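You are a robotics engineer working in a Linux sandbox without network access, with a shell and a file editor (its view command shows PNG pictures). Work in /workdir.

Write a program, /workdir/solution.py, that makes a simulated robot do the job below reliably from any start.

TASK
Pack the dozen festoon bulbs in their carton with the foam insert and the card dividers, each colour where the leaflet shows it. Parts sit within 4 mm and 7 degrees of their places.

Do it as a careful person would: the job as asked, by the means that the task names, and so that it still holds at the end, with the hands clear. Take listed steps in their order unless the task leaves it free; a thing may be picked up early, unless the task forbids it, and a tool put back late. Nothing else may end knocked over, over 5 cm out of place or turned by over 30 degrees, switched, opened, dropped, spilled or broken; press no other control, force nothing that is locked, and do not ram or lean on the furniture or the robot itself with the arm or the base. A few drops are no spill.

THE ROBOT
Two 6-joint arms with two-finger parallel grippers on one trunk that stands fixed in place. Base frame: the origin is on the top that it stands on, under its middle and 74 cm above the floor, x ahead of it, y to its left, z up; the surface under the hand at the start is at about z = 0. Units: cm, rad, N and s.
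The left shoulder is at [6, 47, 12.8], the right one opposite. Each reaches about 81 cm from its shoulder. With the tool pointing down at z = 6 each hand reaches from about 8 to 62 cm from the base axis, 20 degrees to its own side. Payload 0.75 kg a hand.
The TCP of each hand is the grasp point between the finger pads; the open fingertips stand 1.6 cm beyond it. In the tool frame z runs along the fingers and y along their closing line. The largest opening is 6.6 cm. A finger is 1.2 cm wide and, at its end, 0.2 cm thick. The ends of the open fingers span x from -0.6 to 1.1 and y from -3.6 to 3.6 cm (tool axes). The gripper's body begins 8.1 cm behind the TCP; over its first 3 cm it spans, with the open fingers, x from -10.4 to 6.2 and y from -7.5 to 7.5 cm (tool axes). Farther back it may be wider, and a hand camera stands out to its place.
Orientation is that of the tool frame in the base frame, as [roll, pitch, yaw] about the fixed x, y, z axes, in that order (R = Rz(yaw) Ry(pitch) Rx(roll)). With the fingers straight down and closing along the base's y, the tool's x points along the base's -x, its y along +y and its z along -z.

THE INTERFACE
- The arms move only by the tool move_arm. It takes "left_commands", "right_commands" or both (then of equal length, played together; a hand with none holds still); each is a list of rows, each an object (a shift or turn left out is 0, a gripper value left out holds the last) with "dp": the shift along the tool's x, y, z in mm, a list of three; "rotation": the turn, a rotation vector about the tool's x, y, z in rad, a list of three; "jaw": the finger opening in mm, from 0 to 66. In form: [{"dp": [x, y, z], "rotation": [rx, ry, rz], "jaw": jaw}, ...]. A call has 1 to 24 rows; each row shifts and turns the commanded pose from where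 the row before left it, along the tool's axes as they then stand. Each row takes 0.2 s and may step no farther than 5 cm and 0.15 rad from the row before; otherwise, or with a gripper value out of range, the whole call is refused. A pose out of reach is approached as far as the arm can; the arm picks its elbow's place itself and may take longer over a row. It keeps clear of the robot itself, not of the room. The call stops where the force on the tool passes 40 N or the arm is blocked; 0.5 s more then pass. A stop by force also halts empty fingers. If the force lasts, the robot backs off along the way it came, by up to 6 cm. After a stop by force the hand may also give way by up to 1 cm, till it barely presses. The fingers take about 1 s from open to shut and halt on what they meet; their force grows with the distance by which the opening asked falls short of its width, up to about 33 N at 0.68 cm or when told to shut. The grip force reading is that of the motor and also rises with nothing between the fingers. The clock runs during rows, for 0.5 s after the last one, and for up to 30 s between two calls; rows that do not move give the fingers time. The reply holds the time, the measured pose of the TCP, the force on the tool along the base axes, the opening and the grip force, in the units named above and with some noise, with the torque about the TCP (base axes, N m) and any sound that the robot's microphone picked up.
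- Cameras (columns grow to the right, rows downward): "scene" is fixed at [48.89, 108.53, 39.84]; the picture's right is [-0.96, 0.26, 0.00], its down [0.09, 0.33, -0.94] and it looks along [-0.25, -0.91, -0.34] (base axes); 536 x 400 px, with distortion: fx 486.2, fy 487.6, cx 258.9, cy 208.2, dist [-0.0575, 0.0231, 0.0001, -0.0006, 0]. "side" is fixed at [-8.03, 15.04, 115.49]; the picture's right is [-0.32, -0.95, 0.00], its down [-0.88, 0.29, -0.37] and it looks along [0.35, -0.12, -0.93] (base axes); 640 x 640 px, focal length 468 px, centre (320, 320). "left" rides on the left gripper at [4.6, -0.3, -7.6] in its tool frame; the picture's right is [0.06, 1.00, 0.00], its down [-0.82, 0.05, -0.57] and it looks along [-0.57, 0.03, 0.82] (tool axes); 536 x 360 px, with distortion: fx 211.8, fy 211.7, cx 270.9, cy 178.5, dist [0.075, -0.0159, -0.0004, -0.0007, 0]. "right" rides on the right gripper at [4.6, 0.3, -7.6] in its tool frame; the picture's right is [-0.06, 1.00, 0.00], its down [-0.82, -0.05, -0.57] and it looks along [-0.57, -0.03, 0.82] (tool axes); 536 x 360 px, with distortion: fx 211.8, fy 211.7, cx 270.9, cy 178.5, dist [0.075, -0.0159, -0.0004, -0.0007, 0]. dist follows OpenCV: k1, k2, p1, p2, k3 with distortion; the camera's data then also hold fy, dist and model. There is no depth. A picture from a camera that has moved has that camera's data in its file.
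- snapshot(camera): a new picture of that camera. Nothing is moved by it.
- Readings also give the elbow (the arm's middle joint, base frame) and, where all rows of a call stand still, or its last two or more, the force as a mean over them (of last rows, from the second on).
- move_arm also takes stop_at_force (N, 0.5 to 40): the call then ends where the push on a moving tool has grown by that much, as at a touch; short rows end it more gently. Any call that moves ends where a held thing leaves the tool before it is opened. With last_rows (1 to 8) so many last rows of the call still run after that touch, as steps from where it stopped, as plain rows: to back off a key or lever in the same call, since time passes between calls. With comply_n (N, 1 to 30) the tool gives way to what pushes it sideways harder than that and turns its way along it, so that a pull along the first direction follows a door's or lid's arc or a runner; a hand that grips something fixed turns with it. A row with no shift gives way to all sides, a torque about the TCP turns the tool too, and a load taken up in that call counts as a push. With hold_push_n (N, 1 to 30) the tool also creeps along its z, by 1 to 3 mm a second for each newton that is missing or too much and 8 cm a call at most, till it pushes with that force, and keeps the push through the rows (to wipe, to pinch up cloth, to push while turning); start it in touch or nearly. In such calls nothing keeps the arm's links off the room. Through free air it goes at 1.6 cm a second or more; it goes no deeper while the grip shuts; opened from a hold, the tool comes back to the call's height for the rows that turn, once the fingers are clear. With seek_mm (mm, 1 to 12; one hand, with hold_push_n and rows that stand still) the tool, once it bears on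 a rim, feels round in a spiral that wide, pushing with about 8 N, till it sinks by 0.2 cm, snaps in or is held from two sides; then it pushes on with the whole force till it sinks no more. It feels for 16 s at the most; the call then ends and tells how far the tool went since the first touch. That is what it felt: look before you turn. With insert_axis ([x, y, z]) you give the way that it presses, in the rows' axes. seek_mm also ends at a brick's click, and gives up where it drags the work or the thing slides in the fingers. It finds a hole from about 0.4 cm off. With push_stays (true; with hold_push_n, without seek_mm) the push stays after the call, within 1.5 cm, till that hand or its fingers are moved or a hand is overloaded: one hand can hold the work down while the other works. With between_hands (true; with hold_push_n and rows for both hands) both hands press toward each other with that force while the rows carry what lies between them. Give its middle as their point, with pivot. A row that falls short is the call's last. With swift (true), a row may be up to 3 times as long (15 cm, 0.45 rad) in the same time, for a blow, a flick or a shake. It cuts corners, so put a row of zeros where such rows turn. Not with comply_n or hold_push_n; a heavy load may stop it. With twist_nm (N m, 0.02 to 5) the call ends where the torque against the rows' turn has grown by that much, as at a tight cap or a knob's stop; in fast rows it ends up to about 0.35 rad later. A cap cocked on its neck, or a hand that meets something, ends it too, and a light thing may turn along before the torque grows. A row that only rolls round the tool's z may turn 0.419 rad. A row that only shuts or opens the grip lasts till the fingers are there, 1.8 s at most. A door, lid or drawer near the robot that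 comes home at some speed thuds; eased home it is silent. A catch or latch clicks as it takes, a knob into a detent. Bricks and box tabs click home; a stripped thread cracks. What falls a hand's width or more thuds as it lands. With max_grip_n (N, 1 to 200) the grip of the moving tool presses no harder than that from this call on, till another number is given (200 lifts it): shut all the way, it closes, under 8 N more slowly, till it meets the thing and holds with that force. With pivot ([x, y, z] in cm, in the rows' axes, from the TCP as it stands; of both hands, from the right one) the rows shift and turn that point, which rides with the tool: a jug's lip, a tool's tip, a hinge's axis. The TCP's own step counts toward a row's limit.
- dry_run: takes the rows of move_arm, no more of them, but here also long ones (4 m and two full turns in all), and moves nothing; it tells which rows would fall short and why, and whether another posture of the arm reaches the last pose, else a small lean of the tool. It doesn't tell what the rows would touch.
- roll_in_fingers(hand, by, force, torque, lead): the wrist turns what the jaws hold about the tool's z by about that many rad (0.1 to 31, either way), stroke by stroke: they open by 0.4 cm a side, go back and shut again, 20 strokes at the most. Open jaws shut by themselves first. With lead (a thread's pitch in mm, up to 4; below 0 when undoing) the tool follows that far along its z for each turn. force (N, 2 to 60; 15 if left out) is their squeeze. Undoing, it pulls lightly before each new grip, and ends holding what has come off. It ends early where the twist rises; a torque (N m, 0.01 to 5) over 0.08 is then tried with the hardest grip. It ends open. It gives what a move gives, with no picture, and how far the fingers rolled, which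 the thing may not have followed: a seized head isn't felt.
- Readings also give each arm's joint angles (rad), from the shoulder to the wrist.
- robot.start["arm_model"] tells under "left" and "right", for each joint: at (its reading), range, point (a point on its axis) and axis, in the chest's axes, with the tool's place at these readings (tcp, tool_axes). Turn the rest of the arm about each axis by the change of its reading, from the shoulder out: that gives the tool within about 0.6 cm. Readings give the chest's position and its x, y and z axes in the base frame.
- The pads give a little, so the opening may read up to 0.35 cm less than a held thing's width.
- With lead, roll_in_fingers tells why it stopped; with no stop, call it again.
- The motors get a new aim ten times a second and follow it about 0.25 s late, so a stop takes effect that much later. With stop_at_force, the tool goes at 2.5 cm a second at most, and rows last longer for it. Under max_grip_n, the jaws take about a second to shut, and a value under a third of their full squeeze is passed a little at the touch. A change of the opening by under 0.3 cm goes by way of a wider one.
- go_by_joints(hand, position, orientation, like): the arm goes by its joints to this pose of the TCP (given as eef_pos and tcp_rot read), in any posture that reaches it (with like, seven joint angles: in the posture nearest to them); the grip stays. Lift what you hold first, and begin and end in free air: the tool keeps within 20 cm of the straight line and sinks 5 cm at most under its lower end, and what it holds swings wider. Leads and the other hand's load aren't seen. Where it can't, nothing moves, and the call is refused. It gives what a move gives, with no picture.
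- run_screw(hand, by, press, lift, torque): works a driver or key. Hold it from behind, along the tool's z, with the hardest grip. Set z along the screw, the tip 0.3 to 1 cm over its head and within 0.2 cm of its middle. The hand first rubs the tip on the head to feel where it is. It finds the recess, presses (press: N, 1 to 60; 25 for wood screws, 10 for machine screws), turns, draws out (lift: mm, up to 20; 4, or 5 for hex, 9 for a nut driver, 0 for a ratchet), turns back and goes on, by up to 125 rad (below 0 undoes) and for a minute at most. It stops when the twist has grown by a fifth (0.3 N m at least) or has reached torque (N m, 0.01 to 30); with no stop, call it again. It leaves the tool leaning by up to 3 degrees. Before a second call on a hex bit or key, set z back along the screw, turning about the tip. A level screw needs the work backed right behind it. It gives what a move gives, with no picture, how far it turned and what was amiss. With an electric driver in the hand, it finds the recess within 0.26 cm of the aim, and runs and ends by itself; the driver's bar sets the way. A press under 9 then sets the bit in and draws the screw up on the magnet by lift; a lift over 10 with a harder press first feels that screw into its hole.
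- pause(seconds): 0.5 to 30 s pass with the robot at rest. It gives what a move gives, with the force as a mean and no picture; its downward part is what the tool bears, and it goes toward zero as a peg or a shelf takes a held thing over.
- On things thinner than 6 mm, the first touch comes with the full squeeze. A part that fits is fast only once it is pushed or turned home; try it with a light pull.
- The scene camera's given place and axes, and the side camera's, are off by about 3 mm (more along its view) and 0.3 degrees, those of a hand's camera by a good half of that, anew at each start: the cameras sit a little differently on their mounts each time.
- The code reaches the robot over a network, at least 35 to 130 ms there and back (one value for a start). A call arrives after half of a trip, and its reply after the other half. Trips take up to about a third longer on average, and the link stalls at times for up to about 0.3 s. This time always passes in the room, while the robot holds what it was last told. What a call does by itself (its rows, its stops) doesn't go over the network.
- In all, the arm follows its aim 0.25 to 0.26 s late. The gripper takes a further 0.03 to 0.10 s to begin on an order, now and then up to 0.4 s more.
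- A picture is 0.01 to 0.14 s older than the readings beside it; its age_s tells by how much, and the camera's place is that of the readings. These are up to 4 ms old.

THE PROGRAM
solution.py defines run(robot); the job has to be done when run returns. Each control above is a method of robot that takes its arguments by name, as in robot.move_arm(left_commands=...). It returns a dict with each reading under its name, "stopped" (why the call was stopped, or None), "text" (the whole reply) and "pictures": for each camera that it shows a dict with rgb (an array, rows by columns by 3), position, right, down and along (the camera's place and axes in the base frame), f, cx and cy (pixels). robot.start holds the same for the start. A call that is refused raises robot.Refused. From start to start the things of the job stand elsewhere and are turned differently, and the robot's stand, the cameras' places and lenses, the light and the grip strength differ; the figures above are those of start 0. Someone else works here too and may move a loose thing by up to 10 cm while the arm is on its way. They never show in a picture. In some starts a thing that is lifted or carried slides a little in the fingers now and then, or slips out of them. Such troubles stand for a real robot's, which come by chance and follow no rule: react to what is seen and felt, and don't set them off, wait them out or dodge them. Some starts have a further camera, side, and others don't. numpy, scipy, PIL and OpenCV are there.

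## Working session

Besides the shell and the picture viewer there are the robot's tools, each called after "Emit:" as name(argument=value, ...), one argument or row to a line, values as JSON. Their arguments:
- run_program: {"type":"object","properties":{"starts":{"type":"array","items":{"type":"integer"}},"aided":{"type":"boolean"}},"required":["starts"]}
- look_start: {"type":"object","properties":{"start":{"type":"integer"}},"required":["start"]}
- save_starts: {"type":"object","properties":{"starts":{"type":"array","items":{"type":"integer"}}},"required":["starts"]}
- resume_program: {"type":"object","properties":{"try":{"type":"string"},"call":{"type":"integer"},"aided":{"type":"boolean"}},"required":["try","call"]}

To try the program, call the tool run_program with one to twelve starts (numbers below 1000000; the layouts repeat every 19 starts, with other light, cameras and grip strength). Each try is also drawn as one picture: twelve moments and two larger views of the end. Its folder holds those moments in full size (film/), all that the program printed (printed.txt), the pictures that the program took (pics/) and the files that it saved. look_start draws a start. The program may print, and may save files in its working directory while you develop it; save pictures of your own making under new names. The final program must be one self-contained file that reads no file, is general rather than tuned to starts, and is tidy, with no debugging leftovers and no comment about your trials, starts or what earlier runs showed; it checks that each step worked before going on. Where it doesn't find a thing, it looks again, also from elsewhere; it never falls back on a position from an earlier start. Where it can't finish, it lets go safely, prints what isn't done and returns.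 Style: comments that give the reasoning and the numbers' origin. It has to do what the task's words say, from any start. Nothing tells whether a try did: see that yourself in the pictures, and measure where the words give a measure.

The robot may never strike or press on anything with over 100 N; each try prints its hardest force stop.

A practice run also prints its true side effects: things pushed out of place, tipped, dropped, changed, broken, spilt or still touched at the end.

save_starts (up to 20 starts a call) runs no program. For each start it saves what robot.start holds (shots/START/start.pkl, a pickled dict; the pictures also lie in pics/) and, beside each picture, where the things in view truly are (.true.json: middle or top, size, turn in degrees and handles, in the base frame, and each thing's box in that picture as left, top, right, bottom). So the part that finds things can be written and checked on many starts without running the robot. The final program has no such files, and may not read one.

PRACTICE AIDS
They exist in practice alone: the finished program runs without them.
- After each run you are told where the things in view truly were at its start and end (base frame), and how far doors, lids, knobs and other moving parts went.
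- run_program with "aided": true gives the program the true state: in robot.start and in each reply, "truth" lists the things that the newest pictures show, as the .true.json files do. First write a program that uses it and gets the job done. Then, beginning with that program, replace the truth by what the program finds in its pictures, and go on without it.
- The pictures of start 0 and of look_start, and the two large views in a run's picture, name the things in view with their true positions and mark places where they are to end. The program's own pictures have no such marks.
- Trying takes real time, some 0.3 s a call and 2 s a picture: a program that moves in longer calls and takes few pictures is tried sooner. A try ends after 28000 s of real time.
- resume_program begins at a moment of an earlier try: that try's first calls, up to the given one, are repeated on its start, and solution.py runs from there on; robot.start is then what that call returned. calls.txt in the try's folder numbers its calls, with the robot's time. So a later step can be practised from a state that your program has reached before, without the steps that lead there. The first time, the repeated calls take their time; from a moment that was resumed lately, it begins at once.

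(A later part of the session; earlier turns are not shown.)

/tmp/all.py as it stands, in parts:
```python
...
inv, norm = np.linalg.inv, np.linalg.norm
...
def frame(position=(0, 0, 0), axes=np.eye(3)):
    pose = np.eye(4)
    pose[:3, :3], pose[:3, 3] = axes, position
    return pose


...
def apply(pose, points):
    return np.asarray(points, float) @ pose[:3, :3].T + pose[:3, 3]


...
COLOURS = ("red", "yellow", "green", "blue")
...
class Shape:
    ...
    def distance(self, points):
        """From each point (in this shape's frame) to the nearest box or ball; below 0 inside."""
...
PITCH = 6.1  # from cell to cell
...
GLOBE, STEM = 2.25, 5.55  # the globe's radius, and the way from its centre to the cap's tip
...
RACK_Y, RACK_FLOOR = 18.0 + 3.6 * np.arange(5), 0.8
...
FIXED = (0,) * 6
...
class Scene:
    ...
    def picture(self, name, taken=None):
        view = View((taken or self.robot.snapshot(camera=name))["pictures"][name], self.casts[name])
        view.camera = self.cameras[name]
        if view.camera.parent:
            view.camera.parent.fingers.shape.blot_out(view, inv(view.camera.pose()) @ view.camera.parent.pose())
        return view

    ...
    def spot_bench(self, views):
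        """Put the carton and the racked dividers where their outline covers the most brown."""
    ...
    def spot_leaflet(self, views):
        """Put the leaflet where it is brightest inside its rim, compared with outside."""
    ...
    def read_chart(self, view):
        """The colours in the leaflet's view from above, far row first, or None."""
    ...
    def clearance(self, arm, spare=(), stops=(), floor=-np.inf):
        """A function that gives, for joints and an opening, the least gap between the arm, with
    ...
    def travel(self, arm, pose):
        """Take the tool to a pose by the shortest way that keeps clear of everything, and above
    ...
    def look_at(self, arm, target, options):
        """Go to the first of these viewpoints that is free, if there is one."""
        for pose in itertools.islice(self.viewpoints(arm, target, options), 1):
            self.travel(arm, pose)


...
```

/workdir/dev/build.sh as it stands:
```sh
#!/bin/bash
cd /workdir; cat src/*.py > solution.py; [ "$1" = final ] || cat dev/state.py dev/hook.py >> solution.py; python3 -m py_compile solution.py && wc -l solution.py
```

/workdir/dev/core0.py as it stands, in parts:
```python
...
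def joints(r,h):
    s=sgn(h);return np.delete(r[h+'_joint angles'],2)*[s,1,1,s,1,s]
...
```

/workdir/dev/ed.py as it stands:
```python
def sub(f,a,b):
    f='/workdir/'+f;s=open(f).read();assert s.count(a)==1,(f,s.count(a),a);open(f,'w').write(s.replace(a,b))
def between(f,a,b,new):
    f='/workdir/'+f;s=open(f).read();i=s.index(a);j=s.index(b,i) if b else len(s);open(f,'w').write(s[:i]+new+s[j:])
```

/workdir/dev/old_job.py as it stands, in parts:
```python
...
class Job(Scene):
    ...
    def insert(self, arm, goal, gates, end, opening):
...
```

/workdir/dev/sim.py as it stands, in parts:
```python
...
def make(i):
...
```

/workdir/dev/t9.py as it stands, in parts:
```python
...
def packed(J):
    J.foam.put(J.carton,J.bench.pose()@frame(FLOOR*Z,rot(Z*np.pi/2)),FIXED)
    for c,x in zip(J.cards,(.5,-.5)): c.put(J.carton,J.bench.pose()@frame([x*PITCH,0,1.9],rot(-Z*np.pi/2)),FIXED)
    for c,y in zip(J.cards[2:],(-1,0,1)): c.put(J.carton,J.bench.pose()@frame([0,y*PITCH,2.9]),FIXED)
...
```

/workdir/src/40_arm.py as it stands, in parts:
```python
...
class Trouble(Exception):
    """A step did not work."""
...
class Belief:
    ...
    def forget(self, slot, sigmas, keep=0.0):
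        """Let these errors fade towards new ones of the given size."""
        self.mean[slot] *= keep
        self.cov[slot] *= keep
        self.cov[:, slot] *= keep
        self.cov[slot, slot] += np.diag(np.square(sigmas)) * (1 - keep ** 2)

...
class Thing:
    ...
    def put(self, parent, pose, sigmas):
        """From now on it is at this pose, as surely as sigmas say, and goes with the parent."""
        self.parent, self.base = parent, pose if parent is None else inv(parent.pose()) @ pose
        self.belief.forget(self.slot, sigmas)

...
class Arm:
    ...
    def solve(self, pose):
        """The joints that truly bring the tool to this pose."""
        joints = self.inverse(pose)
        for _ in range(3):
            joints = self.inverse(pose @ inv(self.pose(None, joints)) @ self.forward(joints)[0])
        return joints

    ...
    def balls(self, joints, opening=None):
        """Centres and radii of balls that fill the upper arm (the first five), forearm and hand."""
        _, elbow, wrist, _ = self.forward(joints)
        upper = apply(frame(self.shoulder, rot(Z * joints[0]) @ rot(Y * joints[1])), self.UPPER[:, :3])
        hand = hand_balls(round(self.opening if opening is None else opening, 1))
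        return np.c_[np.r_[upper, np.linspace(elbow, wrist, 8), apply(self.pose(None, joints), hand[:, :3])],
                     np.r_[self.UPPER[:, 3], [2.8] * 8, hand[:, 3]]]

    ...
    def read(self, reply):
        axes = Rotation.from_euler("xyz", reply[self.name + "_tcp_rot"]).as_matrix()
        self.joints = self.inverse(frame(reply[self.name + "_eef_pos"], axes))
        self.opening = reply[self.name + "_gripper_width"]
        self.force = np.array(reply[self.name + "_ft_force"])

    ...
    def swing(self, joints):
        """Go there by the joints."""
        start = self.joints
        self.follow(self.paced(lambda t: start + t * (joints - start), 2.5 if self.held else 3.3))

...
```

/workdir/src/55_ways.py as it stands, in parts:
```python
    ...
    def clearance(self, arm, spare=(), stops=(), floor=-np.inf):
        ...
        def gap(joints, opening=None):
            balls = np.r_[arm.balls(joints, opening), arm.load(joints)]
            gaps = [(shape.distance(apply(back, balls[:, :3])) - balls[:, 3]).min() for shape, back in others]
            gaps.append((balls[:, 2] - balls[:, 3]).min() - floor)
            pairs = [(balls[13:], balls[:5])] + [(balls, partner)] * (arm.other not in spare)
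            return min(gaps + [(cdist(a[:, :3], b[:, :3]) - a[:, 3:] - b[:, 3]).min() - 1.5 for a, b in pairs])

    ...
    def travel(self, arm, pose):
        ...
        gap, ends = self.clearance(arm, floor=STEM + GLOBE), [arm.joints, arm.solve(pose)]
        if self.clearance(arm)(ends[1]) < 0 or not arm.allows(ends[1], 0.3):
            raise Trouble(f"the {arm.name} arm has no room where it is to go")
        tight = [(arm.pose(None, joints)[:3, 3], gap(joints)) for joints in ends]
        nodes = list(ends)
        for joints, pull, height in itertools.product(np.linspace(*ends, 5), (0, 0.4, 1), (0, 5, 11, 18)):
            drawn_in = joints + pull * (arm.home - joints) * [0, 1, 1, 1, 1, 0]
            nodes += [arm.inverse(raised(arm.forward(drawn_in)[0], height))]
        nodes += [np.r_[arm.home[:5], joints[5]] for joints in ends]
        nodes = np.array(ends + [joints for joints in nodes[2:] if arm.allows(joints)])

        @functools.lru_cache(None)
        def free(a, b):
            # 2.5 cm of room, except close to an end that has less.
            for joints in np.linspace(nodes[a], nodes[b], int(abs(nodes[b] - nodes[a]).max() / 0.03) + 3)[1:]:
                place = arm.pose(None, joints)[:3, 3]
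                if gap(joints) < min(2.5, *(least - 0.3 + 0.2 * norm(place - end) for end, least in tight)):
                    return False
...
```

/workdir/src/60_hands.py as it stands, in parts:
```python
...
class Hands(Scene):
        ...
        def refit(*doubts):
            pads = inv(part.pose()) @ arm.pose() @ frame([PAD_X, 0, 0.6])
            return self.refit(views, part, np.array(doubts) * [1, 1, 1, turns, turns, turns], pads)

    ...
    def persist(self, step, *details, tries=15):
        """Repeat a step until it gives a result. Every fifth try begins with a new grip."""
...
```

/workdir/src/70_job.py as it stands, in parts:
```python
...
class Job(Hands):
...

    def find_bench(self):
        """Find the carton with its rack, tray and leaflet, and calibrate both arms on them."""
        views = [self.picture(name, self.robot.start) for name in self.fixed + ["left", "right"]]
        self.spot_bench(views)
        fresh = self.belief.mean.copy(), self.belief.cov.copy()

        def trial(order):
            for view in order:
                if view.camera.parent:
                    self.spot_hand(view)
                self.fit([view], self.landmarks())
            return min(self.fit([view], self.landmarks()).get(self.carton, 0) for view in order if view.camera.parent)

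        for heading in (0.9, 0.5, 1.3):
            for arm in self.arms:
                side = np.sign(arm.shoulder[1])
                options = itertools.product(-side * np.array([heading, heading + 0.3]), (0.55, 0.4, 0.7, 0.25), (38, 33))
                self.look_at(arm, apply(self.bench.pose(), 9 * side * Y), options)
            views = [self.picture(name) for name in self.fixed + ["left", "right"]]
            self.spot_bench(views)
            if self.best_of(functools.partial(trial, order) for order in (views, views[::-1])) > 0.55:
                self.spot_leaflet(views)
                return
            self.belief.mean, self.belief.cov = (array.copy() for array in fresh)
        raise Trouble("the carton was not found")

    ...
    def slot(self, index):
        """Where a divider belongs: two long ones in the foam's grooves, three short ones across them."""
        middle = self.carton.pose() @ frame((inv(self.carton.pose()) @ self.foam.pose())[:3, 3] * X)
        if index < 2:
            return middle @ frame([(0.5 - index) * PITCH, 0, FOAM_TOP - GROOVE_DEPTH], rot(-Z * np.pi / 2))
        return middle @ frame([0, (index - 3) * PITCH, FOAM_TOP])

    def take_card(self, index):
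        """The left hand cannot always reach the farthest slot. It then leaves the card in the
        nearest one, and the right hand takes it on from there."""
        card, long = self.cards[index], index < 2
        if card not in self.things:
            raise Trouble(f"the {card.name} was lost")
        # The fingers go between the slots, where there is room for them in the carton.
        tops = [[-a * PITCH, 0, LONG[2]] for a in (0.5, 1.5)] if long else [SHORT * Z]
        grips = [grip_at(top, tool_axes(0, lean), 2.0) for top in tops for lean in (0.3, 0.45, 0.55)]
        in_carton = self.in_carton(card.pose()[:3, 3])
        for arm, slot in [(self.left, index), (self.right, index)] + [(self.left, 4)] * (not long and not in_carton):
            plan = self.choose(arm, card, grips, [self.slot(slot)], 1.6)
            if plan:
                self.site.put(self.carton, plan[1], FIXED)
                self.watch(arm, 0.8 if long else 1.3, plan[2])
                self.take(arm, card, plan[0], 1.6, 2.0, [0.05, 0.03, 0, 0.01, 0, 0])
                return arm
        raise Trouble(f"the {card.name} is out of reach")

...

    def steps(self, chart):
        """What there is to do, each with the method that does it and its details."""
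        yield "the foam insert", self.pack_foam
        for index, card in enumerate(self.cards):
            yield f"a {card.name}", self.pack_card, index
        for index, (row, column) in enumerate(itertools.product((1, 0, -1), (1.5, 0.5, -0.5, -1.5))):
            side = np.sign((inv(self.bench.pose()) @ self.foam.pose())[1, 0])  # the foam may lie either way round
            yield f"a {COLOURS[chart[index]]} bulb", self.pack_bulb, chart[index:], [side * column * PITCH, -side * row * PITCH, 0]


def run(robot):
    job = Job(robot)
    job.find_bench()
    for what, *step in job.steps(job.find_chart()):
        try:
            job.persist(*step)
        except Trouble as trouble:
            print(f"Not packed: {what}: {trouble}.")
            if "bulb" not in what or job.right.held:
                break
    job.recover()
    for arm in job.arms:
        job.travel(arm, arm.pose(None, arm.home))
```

```bash
cd /workdir && cat > /tmp/e.py <<'E'
exec(open('/workdir/dev/ed.py').read())
sub('src/70_job.py','''    def find_bench(self):
''','''    def overview(self, heading):
        """Pictures of the carton and the rack from all cameras, with the hands turned inwards by about the heading."""
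        for arm in self.arms:
            side = np.sign(arm.shoulder[1])
            options = itertools.product(-side * np.array([heading, heading + 0.3]), (0.55, 0.4, 0.7, 0.25), (38, 33))
            self.look_at(arm, apply(self.bench.pose(), 9 * side * Y), options)
        return [self.picture(name) for name in self.fixed + ["left", "right"]]

    def find_bench(self):
''')
between('src/70_job.py','''        for heading in (0.9, 0.5, 1.3):
''','''            self.spot_bench(views)
            if self.best_of''','''        for heading in (0.9, 0.5, 1.3):
            views = self.overview(heading)
''')
sub('src/70_job.py','''                self.spot_leaflet(views)
                return
''','''                self.spot_leaflet(views)
                return True
''')
sub('src/70_job.py','''    def take_card(self, index):
''','''    def find_card(self, index):
        """Look for a divider that has left the fingers, in and round the slots that it was over."""
        card, views = self.cards[index], self.overview(0.9)[-2:]
        self.things.append(card)
        for pose in (self.rack.pose() @ frame([0, RACK_Y[index], RACK_FLOOR]), self.slot(index), self.slot(4)):
            card.put(self.bench, pose, FIXED)
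            if self.refit(views, card, [[0.2, 0.05, 0.05, 0.03, 0.005, 0.005], [0.8, 0.5, 0.8, 0.3, 0.08, 0.05]]) > 0.55:
                return
        self.forget(card)
        raise Trouble(f"the {card.name} was not found")

    def take_card(self, index):
''')
sub('src/70_job.py','''            raise Trouble(f"the {card.name} was lost")
''','''            self.find_card(index)
''')
between('src/70_job.py','    def steps(',None,'''    def steps(self, chart):
        """What there is to pack, each with the method that does it and its details."""
        yield "the foam insert", self.pack_foam
        for index, card in enumerate(self.cards):
            yield f"a {card.name}", self.pack_card, index
        for index, (row, column) in enumerate(itertools.product((1, 0, -1), (1.5, 0.5, -0.5, -1.5))):
            side = np.sign((inv(self.bench.pose()) @ self.foam.pose())[1, 0])  # the foam may lie either way round
            yield f"a {COLOURS[chart[index]]} bulb", self.pack_bulb, chart[index:], [side * column * PITCH, -side * row * PITCH, 0]

    def park(self):
        for arm in self.arms:
            self.travel(arm, arm.pose(None, arm.home))
        return True


def run(robot):
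    job, undone = Job(robot), []
    chart = job.persist(job.find_bench, tries=2) and job.persist(job.find_chart, tries=3)
    for what, *step in job.steps(chart) if chart else ():
        # A missing bulb does not hold up the others, but nothing goes in on top of a missing foam or divider.
        if undone and "bulb" not in undone[0] or not job.persist(*step):
            undone.append(what)
    if not job.persist(job.park, tries=3):
        print("The hands could not be taken clear.")
    if not chart:
        print("Nothing is packed.")
    else:
        print(f"Not packed: {', '.join(undone)}." if undone else "The carton is packed.")
''')
E
python3 /tmp/e.py; cat dev/sim.py; dev/build.sh
```

```text
# kinematic dry run: no pictures after the start, perfect moves; tests planning only
import lib1
from lib1 import *
class Dry(Fake):
    def __init__(s,i):
        s.start=start(i);s.r={k:v for k,v in s.start.items()};s.n=0;s.rows=0
        s.T={h:frame(s.r[h+'_eef_pos'],Rotation.from_euler('xyz',s.r[h+'_tcp_rot']).as_matrix()) for h in('left','right')}
    def snapshot(s,camera): return s.start
    def dry_run(s,**k):
        (h,rows),=k.items();h=h.split('_')[0];T=s.T[h];P=[];s.dry=getattr(s,'dry',0)+1
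        for row in rows: T=T@frame(np.array(row['dp'])/10,rot(row['rotation']));P.append(T)
        return {'text':'ok' if min(map(getattr(s.J,h).berth,P[-5:]))>10.9 else 'fall short'}
    def move_arm(s,**k):
        s.n+=1
        for h in s.T:
            for row in k.get(h+'_commands',[]):
                dp,ro=np.array(row.get('dp',[0,0,0]))/10,row.get('rotation',[0,0,0]);assert norm(dp)<5 and norm(ro)<.15
                s.T[h]=s.T[h]@frame(dp,rot(ro));s.rows+=1
                if 'jaw' in row: s.r[h+'_gripper_width']=row['jaw']/10 or s.width
            s.r[h+'_eef_pos']=s.T[h][:3,3];s.r[h+'_tcp_rot']=Rotation.from_matrix(s.T[h][:3,:3]).as_euler('xyz')
        return s.r
LY5,LY13=0,1.57
Arm.lag=lambda *a:0
def make(i):
    R=Dry(i);R.r['text']='';R.J=J=Job(R);V=[J.picture(n,R.start) for n in J.fixed+['left','right']]
    J.spot_bench(V);J.spot_foam(V[:-2])
    for v in V: J.fit([v],J.landmarks())
    J.spot_leaflet(V)
    J.find_foam=lambda:0;J.fit=lambda views,things:{t:1 for t in things};J.picture=lambda n,t=None:V[-1];J.spot_bulbs=lambda v:None
    J.read_chart=lambda v:[0,1,2,3,2,3,0,1,1,0,3,2]
    for c,p,ax in pickle.load(open('bulbs.pkl','rb'))[i%19]:
        if p[2]<3: ax=rot(Z*{5:LY5,13:LY13}[i%19])@rot(Y*LYING);p=p+1.65*ax[:,2]
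        b=J.add(COLOURS[c]+' bulb',BulbShape(c),J.bench,frame(p-origin(i)-[0,3,0],ax));b.seen_from=30
    tk=J.take
    def take(arm,part,*a,**k): R.width={'f':3.44,'l':.19,'s':.19}.get(part.name[0],4.4);return tk(arm,part,*a,**k)
    J.take=take
    return R,J
if __name__=='__main__':
  for i in map(int,sys.argv[1:]):
    R,J=make(i);t=time.time();J.survey=lambda w:0;import traceback;lib1.print=lambda *a:print(i,*a,[f.name for f in traceback.extract_tb(sys.exc_info()[2])]);sb=J.set_down;J.likeliest_axis=lambda *a:(Z,0)
    J.set_down=lambda arm:(sb(arm),print(i,'stand',arm.name,J.site.pose()[:3,3].round()))
    for what,*st in J.steps(J.read_chart(0)):
        try: J.persist(*st,tries=3)
        except Trouble as e: print(i,'FAILED',what,e)
    print(i,'done',R.n,R.rows,getattr(R,'dry',0),'%.0f s'%(time.time()-t),flush=True)
2027 solution.py
```

```bash
cd /workdir/dev && python3 - <<'E'
s=open('sim.py').read()
s=s.replace("""        try: J.persist(*st,tries=3)
        except Trouble as e: print(i,'FAILED',what,e)""","""        if not J.persist(*st,tries=3): print(i,'FAILED',what)""")
open('sim.py','w').write(s)
E
(OMP_NUM_THREADS=1 timeout 550 python3 sim.py 0 2 4 6 8 10 12 14 16 18 > /tmp/s1 2>&1 & OMP_NUM_THREADS=1 timeout 550 python3 sim.py 3 5 7 9 11 13 15 17 > /tmp/s2 2>&1; wait); cut -c1-170 /tmp/s1 /tmp/s2
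```

```text
0 done 406 2478 17 41 s
2 done 404 2440 23 38 s
4 done 424 2380 19 37 s
6 done 398 2414 24 36 s
8 done 462 2539 1 56 s
10 done 427 2494 14 47 s
12 done 400 2393 24 38 s
14 stand right [15. -8.  6.]
14 done 437 2452 20 40 s
16 stand right [12. -9.  6.]
16 done 453 2704 27 52 s
18 done 428 2476 15 30 s
3 done 428 2405 20 33 s
5 stand right [15. -3.  6.]
5 done 446 2556 15 47 s
7 done 423 2429 15 34 s
9 done 422 2354 14 34 s
11 Trying again: the right arm finds no free way. ['persist', 'pack_bulb', 'take_bulb', 'take', 'take', 'travel']
11 Trying again: the right arm finds no free way. ['persist', 'pack_bulb', 'take_bulb', 'take', 'take', 'travel']
11 done 402 2447 25 79 s
13 stand right [12. -9.  6.]
13 done 444 2586 26 60 s
15 stand right [ 15. -11.   6.]
15 stand right [ 15. -11.   6.]
15 done 493 2740 17 72 s
17 stand right [12. -9.  6.]
17 done 440 2544 14 48 s
```

```bash
cd /workdir/dev && cat > /tmp/t.py <<'E'
import sys;sys.path.insert(0,'/workdir/dev')
from sim import *
R,J=make(11);J.survey=lambda w:0;tv=J.travel
def travel(arm,pose):
    try: tv(arm,pose)
    except Trouble:
        for q in np.linspace(arm.joints,arm.solve(pose),9):
            B=arm.balls(q);D={t:t.shape.distance(apply(inv(t.pose()),B[:,:3]))-B[:,3] for t in J.things};t=min(D,key=lambda t:D[t].min())
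            print(q,arm.pose(None,q)[:3,3],'%.1f'%J.clearance(arm,floor=STEM+GLOBE)(q),t.name,'%.1f'%D[t].min(),D[t].argmin())
        sys.exit()
J.travel=travel
for what,*st in J.steps(J.read_chart(0)): J.persist(*st,tries=3)
E
OMP_NUM_THREADS=1 python3 /tmp/t.py
```

```text
[ 1.188  0.615  0.939 -0.15   1.234  0.427] [30.97   6.308 15.667] 5.7 robot 5.7 0
[ 1.049  0.45   1.122 -0.132  1.231  0.374] [35.799 -0.918 18.358] 5.7 robot 5.7 0
[ 0.911  0.284  1.305 -0.115  1.228  0.321] [38.825 -8.799 20.397] 5.7 robot 5.7 0
[ 0.772  0.119  1.489 -0.097  1.225  0.269] [ 40.003 -16.844  21.711] 5.7 robot 5.7 0
[ 0.633 -0.046  1.672 -0.079  1.222  0.216] [ 39.429 -24.58   22.246] 5.6 bench 5.6 3
[ 0.494 -0.212  1.856 -0.061  1.219  0.163] [ 37.321 -31.589  21.97 ] 2.7 bench 2.7 3
[ 0.356 -0.377  2.039 -0.043  1.216  0.111] [ 33.998 -37.542  20.873] 1.2 bench 1.2 3
[ 0.217 -0.543  2.222 -0.026  1.213  0.058] [ 29.852 -42.222  18.967] 1.0 bench 1.0 3
[ 0.078 -0.708  2.406 -0.008  1.21   0.006] [ 25.309 -45.539  16.286] 2.2 bench 2.2 3
```

```bash
cd /workdir && cat > /tmp/e.py <<'E'
exec(open('/workdir/dev/ed.py').read())
sub('src/55_ways.py','''            gaps = [(shape.distance(apply(back, balls[:, :3])) - balls[:, 3]).min() for shape, back in others]
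            gaps.append((balls[:, 2] - balls[:, 3]).min() - floor)
''','''            room = np.min([shape.distance(apply(back, balls[:, :3])) for shape, back in others], axis=0) - balls[:, 3]
            # The upper arm strays only a third as far from its way as the hand does.
            gaps = [3 * room[:5].min(), room[5:].min(), (balls[:, 2] - balls[:, 3]).min() - floor]
''')
sub('src/55_ways.py','''        nodes += [np.r_[arm.home[:5], joints[5]] for joints in ends]
''','''        nodes += [np.r_[swing[0], arm.home[1:5], joints[5]] for joints in ends for swing in (joints, arm.home)]
''')
E
python3 /tmp/e.py; dev/build.sh; cd dev; OMP_NUM_THREADS=1 timeout 550 python3 sim.py 11 2
```

```text
2028 solution.py
11 done 398 2348 18 25 s
2 done 402 2421 23 39 s
```

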